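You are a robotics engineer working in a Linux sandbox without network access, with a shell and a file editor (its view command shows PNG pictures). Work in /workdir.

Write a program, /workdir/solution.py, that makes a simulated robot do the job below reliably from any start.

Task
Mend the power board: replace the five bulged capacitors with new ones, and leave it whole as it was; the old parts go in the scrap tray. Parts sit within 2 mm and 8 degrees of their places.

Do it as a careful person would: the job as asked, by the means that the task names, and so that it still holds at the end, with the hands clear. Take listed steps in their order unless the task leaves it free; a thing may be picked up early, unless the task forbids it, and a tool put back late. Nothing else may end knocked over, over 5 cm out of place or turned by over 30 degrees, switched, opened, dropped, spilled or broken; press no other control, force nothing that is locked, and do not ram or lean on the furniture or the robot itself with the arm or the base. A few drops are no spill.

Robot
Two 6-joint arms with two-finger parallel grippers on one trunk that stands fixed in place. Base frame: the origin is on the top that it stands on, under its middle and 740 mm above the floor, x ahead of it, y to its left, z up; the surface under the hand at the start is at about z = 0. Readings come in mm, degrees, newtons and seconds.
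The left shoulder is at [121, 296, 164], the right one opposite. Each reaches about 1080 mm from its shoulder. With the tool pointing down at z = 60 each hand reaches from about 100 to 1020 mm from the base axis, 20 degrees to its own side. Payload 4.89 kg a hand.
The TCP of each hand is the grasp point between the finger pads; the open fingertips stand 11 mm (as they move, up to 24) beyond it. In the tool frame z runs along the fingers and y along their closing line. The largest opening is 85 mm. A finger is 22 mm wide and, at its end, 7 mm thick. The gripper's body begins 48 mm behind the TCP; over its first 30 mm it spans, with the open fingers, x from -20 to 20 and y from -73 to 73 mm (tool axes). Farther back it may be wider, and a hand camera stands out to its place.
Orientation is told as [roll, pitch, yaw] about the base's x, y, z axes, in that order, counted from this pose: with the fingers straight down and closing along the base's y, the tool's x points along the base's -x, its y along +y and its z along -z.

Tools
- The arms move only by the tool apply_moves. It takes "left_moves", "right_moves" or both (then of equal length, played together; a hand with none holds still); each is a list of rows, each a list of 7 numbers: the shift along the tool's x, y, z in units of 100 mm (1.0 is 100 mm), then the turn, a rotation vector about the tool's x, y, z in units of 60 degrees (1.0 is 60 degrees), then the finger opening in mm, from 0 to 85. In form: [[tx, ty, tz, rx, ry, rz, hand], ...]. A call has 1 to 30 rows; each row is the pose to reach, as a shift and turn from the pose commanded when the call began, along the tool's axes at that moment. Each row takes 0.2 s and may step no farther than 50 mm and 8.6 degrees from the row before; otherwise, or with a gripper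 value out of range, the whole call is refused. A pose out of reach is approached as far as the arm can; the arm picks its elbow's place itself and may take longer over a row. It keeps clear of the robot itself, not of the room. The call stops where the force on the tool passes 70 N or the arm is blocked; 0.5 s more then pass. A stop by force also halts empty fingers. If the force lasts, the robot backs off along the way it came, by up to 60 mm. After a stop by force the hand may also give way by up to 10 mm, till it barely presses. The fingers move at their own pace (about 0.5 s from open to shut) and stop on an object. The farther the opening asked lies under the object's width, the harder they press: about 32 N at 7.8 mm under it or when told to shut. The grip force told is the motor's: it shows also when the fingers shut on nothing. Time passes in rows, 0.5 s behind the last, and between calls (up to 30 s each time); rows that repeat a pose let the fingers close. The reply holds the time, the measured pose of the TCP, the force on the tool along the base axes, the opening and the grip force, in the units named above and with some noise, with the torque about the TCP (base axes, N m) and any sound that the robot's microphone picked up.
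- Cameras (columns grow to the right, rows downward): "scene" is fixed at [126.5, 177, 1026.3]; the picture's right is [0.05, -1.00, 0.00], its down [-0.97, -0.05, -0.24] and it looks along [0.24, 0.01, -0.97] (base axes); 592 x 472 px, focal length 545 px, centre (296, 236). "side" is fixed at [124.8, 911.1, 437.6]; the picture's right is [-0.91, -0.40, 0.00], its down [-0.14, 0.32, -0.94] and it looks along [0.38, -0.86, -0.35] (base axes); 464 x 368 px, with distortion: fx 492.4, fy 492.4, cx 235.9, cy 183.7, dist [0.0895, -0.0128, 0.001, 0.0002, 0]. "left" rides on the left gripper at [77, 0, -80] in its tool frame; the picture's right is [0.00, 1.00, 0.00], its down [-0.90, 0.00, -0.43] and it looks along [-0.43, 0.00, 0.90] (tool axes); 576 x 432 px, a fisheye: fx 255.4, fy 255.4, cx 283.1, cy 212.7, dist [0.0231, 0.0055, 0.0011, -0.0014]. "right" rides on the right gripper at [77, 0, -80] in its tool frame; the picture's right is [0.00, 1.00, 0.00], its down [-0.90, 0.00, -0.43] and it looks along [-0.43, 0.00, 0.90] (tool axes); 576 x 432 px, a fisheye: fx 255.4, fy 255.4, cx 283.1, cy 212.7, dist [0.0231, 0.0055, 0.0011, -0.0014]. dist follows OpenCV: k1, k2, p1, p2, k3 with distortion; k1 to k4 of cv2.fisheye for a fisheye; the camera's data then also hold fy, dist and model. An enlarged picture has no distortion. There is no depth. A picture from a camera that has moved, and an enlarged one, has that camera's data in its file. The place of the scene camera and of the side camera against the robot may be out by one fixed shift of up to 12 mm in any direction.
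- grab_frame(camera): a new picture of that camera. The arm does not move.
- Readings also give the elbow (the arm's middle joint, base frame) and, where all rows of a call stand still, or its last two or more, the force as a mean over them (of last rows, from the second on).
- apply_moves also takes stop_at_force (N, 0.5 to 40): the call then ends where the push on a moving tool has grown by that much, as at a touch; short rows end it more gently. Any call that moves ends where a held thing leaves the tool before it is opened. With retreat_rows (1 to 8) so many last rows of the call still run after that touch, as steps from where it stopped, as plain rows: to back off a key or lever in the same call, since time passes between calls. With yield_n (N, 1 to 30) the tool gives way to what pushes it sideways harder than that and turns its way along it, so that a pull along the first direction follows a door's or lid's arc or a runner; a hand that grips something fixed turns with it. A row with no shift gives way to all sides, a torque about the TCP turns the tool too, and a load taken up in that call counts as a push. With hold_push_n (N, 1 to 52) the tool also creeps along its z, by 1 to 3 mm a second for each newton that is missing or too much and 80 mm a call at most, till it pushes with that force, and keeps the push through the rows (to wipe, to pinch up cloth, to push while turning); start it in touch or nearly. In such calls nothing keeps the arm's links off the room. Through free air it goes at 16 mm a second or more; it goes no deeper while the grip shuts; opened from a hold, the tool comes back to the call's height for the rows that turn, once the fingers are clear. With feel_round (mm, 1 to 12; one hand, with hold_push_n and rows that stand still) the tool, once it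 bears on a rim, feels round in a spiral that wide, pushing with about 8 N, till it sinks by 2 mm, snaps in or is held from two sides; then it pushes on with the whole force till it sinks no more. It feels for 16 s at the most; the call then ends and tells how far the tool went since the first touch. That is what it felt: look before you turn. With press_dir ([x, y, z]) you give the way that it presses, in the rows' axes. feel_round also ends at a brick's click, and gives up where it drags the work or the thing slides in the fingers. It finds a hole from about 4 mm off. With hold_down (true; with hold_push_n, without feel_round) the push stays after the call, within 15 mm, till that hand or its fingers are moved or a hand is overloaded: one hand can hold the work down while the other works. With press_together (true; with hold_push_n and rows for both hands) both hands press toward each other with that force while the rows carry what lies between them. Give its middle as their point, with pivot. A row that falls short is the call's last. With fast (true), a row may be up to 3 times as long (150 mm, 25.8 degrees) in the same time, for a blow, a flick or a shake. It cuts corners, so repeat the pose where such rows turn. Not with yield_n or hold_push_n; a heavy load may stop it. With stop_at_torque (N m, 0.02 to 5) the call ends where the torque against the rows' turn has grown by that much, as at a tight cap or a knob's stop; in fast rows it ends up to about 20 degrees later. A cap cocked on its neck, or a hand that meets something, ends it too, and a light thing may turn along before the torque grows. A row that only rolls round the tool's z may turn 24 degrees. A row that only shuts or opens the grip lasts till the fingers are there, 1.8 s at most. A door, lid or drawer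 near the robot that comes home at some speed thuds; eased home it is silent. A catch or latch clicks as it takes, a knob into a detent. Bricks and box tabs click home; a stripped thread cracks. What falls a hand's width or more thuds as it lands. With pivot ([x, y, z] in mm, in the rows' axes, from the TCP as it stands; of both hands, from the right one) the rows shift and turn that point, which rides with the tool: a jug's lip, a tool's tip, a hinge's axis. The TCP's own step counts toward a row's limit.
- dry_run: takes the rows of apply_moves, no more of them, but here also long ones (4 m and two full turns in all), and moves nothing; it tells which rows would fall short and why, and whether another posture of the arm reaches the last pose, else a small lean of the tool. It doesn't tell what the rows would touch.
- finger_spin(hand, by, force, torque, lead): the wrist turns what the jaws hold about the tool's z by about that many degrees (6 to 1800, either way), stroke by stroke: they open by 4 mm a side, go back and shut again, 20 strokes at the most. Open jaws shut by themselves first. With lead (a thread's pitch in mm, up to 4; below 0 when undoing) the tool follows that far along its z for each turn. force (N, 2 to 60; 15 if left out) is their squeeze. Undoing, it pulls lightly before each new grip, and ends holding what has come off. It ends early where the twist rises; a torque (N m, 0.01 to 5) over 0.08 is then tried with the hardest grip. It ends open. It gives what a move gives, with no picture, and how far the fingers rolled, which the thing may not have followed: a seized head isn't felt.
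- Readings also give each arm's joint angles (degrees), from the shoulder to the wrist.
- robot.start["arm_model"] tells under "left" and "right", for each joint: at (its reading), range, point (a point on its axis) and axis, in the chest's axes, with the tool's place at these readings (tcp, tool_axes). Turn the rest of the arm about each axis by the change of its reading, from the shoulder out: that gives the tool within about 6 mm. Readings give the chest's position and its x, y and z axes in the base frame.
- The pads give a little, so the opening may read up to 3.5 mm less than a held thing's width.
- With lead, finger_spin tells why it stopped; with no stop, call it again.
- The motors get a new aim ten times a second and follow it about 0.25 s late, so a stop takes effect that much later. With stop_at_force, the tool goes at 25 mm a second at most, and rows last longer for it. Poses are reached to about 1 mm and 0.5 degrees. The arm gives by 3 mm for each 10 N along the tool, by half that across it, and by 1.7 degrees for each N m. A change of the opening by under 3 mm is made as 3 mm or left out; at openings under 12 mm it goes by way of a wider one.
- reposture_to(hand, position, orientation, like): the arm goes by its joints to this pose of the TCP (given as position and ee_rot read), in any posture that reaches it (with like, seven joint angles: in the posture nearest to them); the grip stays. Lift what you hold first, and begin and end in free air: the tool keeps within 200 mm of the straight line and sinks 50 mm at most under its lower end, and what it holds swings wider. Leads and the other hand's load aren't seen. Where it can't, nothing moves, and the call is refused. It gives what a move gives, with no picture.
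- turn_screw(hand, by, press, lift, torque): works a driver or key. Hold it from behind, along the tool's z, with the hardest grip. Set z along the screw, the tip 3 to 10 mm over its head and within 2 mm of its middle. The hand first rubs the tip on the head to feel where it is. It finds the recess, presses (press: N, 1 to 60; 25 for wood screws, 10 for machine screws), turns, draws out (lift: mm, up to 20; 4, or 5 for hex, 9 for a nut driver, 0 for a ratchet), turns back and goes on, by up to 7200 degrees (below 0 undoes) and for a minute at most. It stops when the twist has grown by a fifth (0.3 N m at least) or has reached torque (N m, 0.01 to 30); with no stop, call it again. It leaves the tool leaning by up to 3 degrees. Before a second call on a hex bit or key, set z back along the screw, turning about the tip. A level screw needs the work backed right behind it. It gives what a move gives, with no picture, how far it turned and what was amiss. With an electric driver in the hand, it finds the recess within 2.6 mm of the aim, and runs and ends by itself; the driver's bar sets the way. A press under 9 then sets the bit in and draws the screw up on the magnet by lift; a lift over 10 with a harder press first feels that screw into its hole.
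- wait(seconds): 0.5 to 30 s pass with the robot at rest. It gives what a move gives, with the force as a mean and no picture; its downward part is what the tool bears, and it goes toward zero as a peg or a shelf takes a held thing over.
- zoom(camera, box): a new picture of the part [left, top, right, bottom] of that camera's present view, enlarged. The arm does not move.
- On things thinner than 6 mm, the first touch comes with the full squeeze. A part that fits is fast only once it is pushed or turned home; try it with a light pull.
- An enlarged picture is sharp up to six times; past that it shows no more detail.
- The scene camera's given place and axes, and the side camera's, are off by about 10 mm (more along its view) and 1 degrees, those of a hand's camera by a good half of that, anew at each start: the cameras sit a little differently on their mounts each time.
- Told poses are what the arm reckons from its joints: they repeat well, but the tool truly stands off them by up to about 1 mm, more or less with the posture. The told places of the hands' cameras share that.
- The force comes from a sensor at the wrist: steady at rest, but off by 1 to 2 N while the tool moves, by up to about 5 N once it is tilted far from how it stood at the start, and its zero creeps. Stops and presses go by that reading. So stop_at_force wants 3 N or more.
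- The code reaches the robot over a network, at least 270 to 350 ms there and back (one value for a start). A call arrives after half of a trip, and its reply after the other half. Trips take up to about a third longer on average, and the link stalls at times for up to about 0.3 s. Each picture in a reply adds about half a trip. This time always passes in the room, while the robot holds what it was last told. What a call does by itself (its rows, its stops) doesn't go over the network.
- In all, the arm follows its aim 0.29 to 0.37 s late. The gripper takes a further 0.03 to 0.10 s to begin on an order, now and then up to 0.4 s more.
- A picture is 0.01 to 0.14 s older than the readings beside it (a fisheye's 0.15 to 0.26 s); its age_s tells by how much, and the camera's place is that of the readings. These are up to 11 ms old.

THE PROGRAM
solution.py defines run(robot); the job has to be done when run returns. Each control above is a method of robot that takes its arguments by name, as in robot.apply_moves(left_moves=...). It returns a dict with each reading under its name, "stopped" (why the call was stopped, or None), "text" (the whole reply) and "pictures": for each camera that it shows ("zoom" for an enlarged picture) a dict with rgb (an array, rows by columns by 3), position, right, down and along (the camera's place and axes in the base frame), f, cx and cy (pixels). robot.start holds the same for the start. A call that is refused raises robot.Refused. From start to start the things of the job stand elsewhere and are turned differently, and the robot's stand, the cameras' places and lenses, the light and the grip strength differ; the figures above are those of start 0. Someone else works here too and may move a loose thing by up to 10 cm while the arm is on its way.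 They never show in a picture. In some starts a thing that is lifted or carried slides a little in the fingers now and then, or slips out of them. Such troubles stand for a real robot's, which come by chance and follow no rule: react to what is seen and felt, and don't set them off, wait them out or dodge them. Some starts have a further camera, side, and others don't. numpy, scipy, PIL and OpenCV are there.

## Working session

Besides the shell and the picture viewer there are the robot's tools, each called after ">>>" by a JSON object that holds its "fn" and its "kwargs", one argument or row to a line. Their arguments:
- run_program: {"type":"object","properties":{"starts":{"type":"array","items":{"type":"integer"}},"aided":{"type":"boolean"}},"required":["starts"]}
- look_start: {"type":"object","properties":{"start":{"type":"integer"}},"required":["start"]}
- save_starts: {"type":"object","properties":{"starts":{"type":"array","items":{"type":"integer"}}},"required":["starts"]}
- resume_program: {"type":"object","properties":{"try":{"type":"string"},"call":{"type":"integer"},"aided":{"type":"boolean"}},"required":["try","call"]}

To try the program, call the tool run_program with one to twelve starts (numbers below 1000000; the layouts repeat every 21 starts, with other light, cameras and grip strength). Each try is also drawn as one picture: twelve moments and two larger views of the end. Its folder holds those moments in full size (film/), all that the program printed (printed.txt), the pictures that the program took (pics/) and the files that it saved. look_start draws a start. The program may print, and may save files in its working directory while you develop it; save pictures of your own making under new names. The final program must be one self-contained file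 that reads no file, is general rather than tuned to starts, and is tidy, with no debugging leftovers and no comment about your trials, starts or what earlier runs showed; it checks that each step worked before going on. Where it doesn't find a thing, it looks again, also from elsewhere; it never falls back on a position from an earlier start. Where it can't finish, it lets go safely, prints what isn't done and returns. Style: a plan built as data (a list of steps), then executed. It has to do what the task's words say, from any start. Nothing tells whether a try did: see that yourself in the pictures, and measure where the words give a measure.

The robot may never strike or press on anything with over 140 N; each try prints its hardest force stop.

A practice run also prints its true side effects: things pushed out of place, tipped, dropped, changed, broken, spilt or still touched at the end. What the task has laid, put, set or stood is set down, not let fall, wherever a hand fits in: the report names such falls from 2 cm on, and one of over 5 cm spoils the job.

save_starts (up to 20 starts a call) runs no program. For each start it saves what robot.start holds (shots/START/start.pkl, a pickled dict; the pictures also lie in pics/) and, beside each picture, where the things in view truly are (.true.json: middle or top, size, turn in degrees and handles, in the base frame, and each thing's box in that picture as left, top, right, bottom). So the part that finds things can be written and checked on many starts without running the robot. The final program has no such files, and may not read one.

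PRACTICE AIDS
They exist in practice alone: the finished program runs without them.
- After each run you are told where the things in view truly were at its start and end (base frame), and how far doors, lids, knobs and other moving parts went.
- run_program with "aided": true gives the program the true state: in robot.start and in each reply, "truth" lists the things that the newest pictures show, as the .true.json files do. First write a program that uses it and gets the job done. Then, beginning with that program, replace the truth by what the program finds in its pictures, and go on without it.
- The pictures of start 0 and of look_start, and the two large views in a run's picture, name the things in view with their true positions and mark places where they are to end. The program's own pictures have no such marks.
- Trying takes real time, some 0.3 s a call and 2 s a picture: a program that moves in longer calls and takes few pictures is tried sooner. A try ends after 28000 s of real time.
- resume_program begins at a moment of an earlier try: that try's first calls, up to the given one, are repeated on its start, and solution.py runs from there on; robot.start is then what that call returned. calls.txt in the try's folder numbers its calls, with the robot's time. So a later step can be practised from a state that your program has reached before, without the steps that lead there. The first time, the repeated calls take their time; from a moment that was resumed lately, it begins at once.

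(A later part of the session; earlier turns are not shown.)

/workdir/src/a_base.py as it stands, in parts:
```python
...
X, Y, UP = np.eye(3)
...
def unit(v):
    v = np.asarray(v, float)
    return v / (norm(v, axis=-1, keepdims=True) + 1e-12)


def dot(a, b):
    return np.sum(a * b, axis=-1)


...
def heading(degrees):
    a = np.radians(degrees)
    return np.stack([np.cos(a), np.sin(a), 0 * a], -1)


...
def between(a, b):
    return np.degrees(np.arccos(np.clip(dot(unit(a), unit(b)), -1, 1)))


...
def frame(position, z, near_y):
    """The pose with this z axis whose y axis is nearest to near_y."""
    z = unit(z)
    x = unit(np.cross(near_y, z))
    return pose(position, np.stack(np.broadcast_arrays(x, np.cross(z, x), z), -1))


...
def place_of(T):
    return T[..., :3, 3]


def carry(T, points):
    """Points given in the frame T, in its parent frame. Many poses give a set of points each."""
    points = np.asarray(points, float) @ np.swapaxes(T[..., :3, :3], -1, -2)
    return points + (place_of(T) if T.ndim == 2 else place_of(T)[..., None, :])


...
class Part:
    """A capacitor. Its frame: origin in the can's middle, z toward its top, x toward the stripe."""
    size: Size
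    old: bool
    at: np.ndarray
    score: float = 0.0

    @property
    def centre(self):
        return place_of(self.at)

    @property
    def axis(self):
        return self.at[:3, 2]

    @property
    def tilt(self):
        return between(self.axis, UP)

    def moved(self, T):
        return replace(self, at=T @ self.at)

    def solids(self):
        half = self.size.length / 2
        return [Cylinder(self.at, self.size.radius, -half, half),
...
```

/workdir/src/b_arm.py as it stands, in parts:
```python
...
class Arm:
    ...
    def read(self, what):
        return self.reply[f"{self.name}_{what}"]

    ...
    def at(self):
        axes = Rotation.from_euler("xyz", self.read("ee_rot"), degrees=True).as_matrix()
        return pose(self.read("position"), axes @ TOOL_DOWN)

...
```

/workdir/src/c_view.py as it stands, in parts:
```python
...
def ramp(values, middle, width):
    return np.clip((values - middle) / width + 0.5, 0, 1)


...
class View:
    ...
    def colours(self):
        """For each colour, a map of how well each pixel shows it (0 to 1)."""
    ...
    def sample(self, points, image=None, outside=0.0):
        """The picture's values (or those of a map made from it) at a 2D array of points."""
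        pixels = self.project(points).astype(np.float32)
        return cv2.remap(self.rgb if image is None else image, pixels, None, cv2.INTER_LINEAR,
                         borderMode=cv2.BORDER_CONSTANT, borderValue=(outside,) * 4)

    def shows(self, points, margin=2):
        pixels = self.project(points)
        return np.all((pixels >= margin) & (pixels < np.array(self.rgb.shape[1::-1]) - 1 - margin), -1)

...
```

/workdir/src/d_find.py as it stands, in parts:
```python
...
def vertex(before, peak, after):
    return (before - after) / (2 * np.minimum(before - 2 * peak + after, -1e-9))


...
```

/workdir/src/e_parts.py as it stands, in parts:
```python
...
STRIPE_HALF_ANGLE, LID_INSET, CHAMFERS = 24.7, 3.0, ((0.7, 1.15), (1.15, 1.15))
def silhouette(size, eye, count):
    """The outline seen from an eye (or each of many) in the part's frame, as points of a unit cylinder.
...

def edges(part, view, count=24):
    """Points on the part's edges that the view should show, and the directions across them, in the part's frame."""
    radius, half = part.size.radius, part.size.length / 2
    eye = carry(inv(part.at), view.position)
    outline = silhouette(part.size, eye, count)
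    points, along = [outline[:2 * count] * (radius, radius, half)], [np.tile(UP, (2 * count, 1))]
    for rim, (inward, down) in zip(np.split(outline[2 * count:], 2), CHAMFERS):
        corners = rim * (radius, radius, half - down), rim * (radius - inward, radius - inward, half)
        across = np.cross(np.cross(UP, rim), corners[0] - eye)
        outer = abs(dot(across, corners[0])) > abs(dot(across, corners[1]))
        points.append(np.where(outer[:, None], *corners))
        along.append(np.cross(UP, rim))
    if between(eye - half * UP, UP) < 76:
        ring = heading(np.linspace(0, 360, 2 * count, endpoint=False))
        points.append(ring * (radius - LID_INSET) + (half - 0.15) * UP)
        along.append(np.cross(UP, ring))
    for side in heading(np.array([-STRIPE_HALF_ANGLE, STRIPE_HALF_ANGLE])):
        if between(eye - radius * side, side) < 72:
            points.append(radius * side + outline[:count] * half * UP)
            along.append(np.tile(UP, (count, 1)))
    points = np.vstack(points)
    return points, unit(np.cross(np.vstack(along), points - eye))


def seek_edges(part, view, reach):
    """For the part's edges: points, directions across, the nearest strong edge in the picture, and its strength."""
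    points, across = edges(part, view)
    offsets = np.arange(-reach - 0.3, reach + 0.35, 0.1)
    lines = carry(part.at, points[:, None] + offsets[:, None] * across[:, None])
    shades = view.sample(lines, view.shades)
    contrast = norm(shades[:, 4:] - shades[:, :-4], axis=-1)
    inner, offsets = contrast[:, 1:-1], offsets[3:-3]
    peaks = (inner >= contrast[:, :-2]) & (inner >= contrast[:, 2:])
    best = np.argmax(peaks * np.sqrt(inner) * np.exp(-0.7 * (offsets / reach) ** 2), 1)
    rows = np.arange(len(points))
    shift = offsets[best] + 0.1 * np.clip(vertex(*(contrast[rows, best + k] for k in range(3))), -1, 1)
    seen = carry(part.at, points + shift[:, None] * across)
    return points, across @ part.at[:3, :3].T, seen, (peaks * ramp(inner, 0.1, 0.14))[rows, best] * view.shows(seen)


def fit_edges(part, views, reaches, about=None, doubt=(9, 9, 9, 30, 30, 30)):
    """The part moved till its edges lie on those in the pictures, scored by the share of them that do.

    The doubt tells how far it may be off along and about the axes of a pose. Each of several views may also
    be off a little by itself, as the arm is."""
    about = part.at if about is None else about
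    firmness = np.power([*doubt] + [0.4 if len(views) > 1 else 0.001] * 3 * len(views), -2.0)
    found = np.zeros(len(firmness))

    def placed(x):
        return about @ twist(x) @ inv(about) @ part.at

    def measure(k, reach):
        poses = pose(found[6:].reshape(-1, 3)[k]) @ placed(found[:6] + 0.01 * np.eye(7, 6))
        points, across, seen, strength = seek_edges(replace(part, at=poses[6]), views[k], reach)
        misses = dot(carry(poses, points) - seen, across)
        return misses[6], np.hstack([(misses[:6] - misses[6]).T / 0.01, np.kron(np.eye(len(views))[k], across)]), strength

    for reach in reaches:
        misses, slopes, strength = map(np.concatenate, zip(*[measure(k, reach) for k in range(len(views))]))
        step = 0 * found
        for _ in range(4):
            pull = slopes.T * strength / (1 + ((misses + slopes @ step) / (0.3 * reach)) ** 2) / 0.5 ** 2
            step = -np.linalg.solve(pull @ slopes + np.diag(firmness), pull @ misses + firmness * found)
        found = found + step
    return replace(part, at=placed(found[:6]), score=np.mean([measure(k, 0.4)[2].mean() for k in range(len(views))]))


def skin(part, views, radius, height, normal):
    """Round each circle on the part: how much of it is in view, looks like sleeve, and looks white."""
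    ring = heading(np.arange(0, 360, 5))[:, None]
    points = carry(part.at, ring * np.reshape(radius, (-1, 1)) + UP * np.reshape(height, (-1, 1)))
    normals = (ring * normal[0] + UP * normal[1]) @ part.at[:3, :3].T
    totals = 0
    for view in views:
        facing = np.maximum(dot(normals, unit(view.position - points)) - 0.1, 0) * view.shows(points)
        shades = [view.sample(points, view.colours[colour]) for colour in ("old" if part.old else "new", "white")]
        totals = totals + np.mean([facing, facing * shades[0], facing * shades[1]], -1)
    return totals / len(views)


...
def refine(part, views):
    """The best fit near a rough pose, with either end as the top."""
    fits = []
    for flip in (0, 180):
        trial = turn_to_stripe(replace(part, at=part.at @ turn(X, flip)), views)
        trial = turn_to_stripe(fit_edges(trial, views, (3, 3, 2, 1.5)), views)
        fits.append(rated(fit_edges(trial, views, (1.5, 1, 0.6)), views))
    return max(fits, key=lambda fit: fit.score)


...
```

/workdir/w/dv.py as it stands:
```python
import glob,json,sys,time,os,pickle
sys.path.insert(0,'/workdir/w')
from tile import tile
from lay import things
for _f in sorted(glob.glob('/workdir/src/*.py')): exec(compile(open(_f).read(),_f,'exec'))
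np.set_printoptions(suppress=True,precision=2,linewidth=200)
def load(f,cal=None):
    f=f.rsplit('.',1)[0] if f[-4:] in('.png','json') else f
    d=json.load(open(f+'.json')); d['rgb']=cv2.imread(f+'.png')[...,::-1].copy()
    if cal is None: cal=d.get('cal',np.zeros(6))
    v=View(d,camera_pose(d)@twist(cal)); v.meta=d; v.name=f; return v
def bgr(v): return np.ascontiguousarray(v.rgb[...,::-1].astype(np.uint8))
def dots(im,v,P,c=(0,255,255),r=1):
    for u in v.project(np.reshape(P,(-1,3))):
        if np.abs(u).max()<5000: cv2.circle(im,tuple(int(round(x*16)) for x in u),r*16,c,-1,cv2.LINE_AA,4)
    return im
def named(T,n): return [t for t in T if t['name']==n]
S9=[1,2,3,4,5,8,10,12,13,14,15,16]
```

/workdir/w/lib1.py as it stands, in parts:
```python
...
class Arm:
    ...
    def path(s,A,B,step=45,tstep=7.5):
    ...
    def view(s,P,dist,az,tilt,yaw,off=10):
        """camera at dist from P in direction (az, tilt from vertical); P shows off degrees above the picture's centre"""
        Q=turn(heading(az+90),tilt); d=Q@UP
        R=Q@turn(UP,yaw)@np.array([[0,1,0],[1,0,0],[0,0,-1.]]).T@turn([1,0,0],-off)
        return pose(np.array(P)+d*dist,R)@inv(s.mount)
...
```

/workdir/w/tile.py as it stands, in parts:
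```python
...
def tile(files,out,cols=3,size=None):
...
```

```bash
cd /workdir && python3 - <<'E'
s=open('src/e_parts.py').read()
a=s.index("def edges"); b=s.index("def fit_edges")
s=s[:a]+'''def edges(part, view, count=24):
    """Points on the edges of the sleeve that the view should show, and the way off the sleeve; in the part's frame."""
    radius, half = part.size.radius, part.size.length / 2
    eye = carry(inv(part.at), view.position)
    sides, *rims = np.split(silhouette(part.size, eye, count), (2 * count, 3 * count))
    runs = [(sides * (radius, radius, half), UP, sides)]
    for rim, (inward, down) in zip(rims, CHAMFERS):
        corners = rim * (radius, radius, half - down), rim * (radius - inward, radius - inward, half)
        across = np.cross(np.cross(UP, rim), corners[0] - eye)
        outer = abs(dot(across, corners[0])) > abs(dot(across, corners[1]))
        runs.append((np.where(outer[:, None], *corners), np.cross(UP, rim), rim))
    if between(eye - half * UP, UP) < 76:
        ring = heading(np.linspace(0, 360, 2 * count, endpoint=False))
        runs.append((ring * (radius - LID_INSET) + (half - 0.15) * UP, np.cross(UP, ring), -ring))
    for side in heading(np.array([-STRIPE_HALF_ANGLE, STRIPE_HALF_ANGLE])):
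        if between(eye - radius * side, side) < 72:
            runs.append((radius * side + sides[:count] * half * UP, UP, X - side * side[0]))
        if between(eye - half * UP, UP) < 60:
            runs.append((np.linspace(radius - 2.3, radius - 1, 4)[:, None] * side + half * UP, side, X - side * side[0]))
    points, along, away = np.concatenate([np.broadcast_arrays(*run) for run in runs], 1)
    across = unit(np.cross(along, points - eye))
    return points, across * np.where(dot(across, away) < 0, -1, 1)[:, None]


def seek_edges(part, view, reach):
    """For the part's edges: points, directions across, the nearest such edge in the picture, and its strength."""
    points, across = edges(part, view)
    offsets = np.arange(-reach - 0.7, reach + 0.75, 0.1)
    lines = carry(part.at, points[:, None] + offsets[:, None] * across[:, None])
    shades, sleeve = view.sample(lines, view.shades), view.sample(lines, view.colours[part.colour])
    contrast = norm(shades[:, 8:-4] - shades[:, 4:-8], axis=-1)
    inner, offsets = contrast[:, 1:-1], offsets[7:-7]
    peaks = ((inner >= contrast[:, :-2]) & (inner >= contrast[:, 2:])) * (1 + 0.8 * (sleeve[:, :-14] - sleeve[:, 14:]))
    best = np.argmax(peaks * np.sqrt(inner) * np.exp(-0.7 * (offsets / reach) ** 2), 1)
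    rows = np.arange(len(points))
    shift = offsets[best] + 0.1 * np.clip(vertex(*(contrast[rows, best + k] for k in range(3))), -1, 1)
    seen = carry(part.at, points + shift[:, None] * across)
    strength = np.minimum(peaks * ramp(inner, 0.1, 0.14), 1)[rows, best] * view.shows(seen)
    return points, across @ part.at[:3, :3].T, seen, strength


'''+s[b:]
s=s.replace('("old" if part.old else "new", "white")','(part.colour, "white")').replace("(3, 3, 2, 1.5)","(4, 3, 2, 1.5)")
open('src/e_parts.py','w').write(s)
s=open('src/a_base.py').read()
s=s.replace('''    @property
    def centre(self):
        return place_of(self.at)

    @property
    def axis''','''    @property
    def colour(self):
        return "old" if self.old else "new"

    @property
    def centre(self):
        return place_of(self.at)

    @property
    def axis''')
open('src/a_base.py','w').write(s)
E
python3 w/t3.py; python3 - <<'E'
import pickle,sys,cv2
sys.path.insert(0,'/workdir/w'); from tile import tile
ims=[]
for n in ['001_prez','003_up','004_socket','005_held']:
    d=pickle.load(open(f'/workdir/runs/005_start0/{n}.pkl','rb'))
    if 'pictures' in d: d=list(d['pictures'].values())[0]
    ims.append(d['rgb'][...,::-1].copy())
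tile(ims,'/workdir/w/t.png',4,440)
E
```

```text
2 8 2 s 22 [-0.42  0.73 -0.67] 0.0 1.03 [1.03 0.88 0.   0.   0.92] 1.2  [(1.03, 's'), (0.82, 's')]
12 8 2 s 22 [-1.55 -0.25 -1.38] 0.8 0.91 [0.91 0.7  0.   0.03 0.58] 1.4  [(0.73, 's'), (0.91, 's')]
14 2 2 l 29 [ 0.18 -0.32  0.36] 0.4 0.9 [0.9  0.75 0.   0.06 0.53] 1.3  [(0.9, 'l'), (0.9, 's')]
14 4 1 s 22 [-2.24  0.58  0.95] 4.3 0.97 [0.97 0.9  0.   0.12 0.6 ] 0.8 BAD [(0.97, 's')]
14 6 2 s 22 [-2.07  0.27 -0.17] 0.3 0.91 [0.91 0.76 0.   0.09 0.67] 1.4  [(0.8, 'l'), (0.91, 's')]
16 4 3 s 22 [-2.   -0.28 -1.01] 0.6 0.93 [0.93 0.83 0.   0.1  0.55] 2.1  [(0.93, 's'), (0.69, 's'), (0.99, 's')]
16 6 3 s 22 [-1.92  0.31 -0.92] 0.8 0.92 [0.92 0.96 0.16 0.01 0.51] 2.0  [(0.64, 's'), (0.93, 's'), (0.92, 's')]
[[0.85 0.88 0.96 1.03 1.04]
 [0.01 0.09 0.43 0.94 4.31]
 [0.54 0.64 0.7  1.43 2.54]]
```

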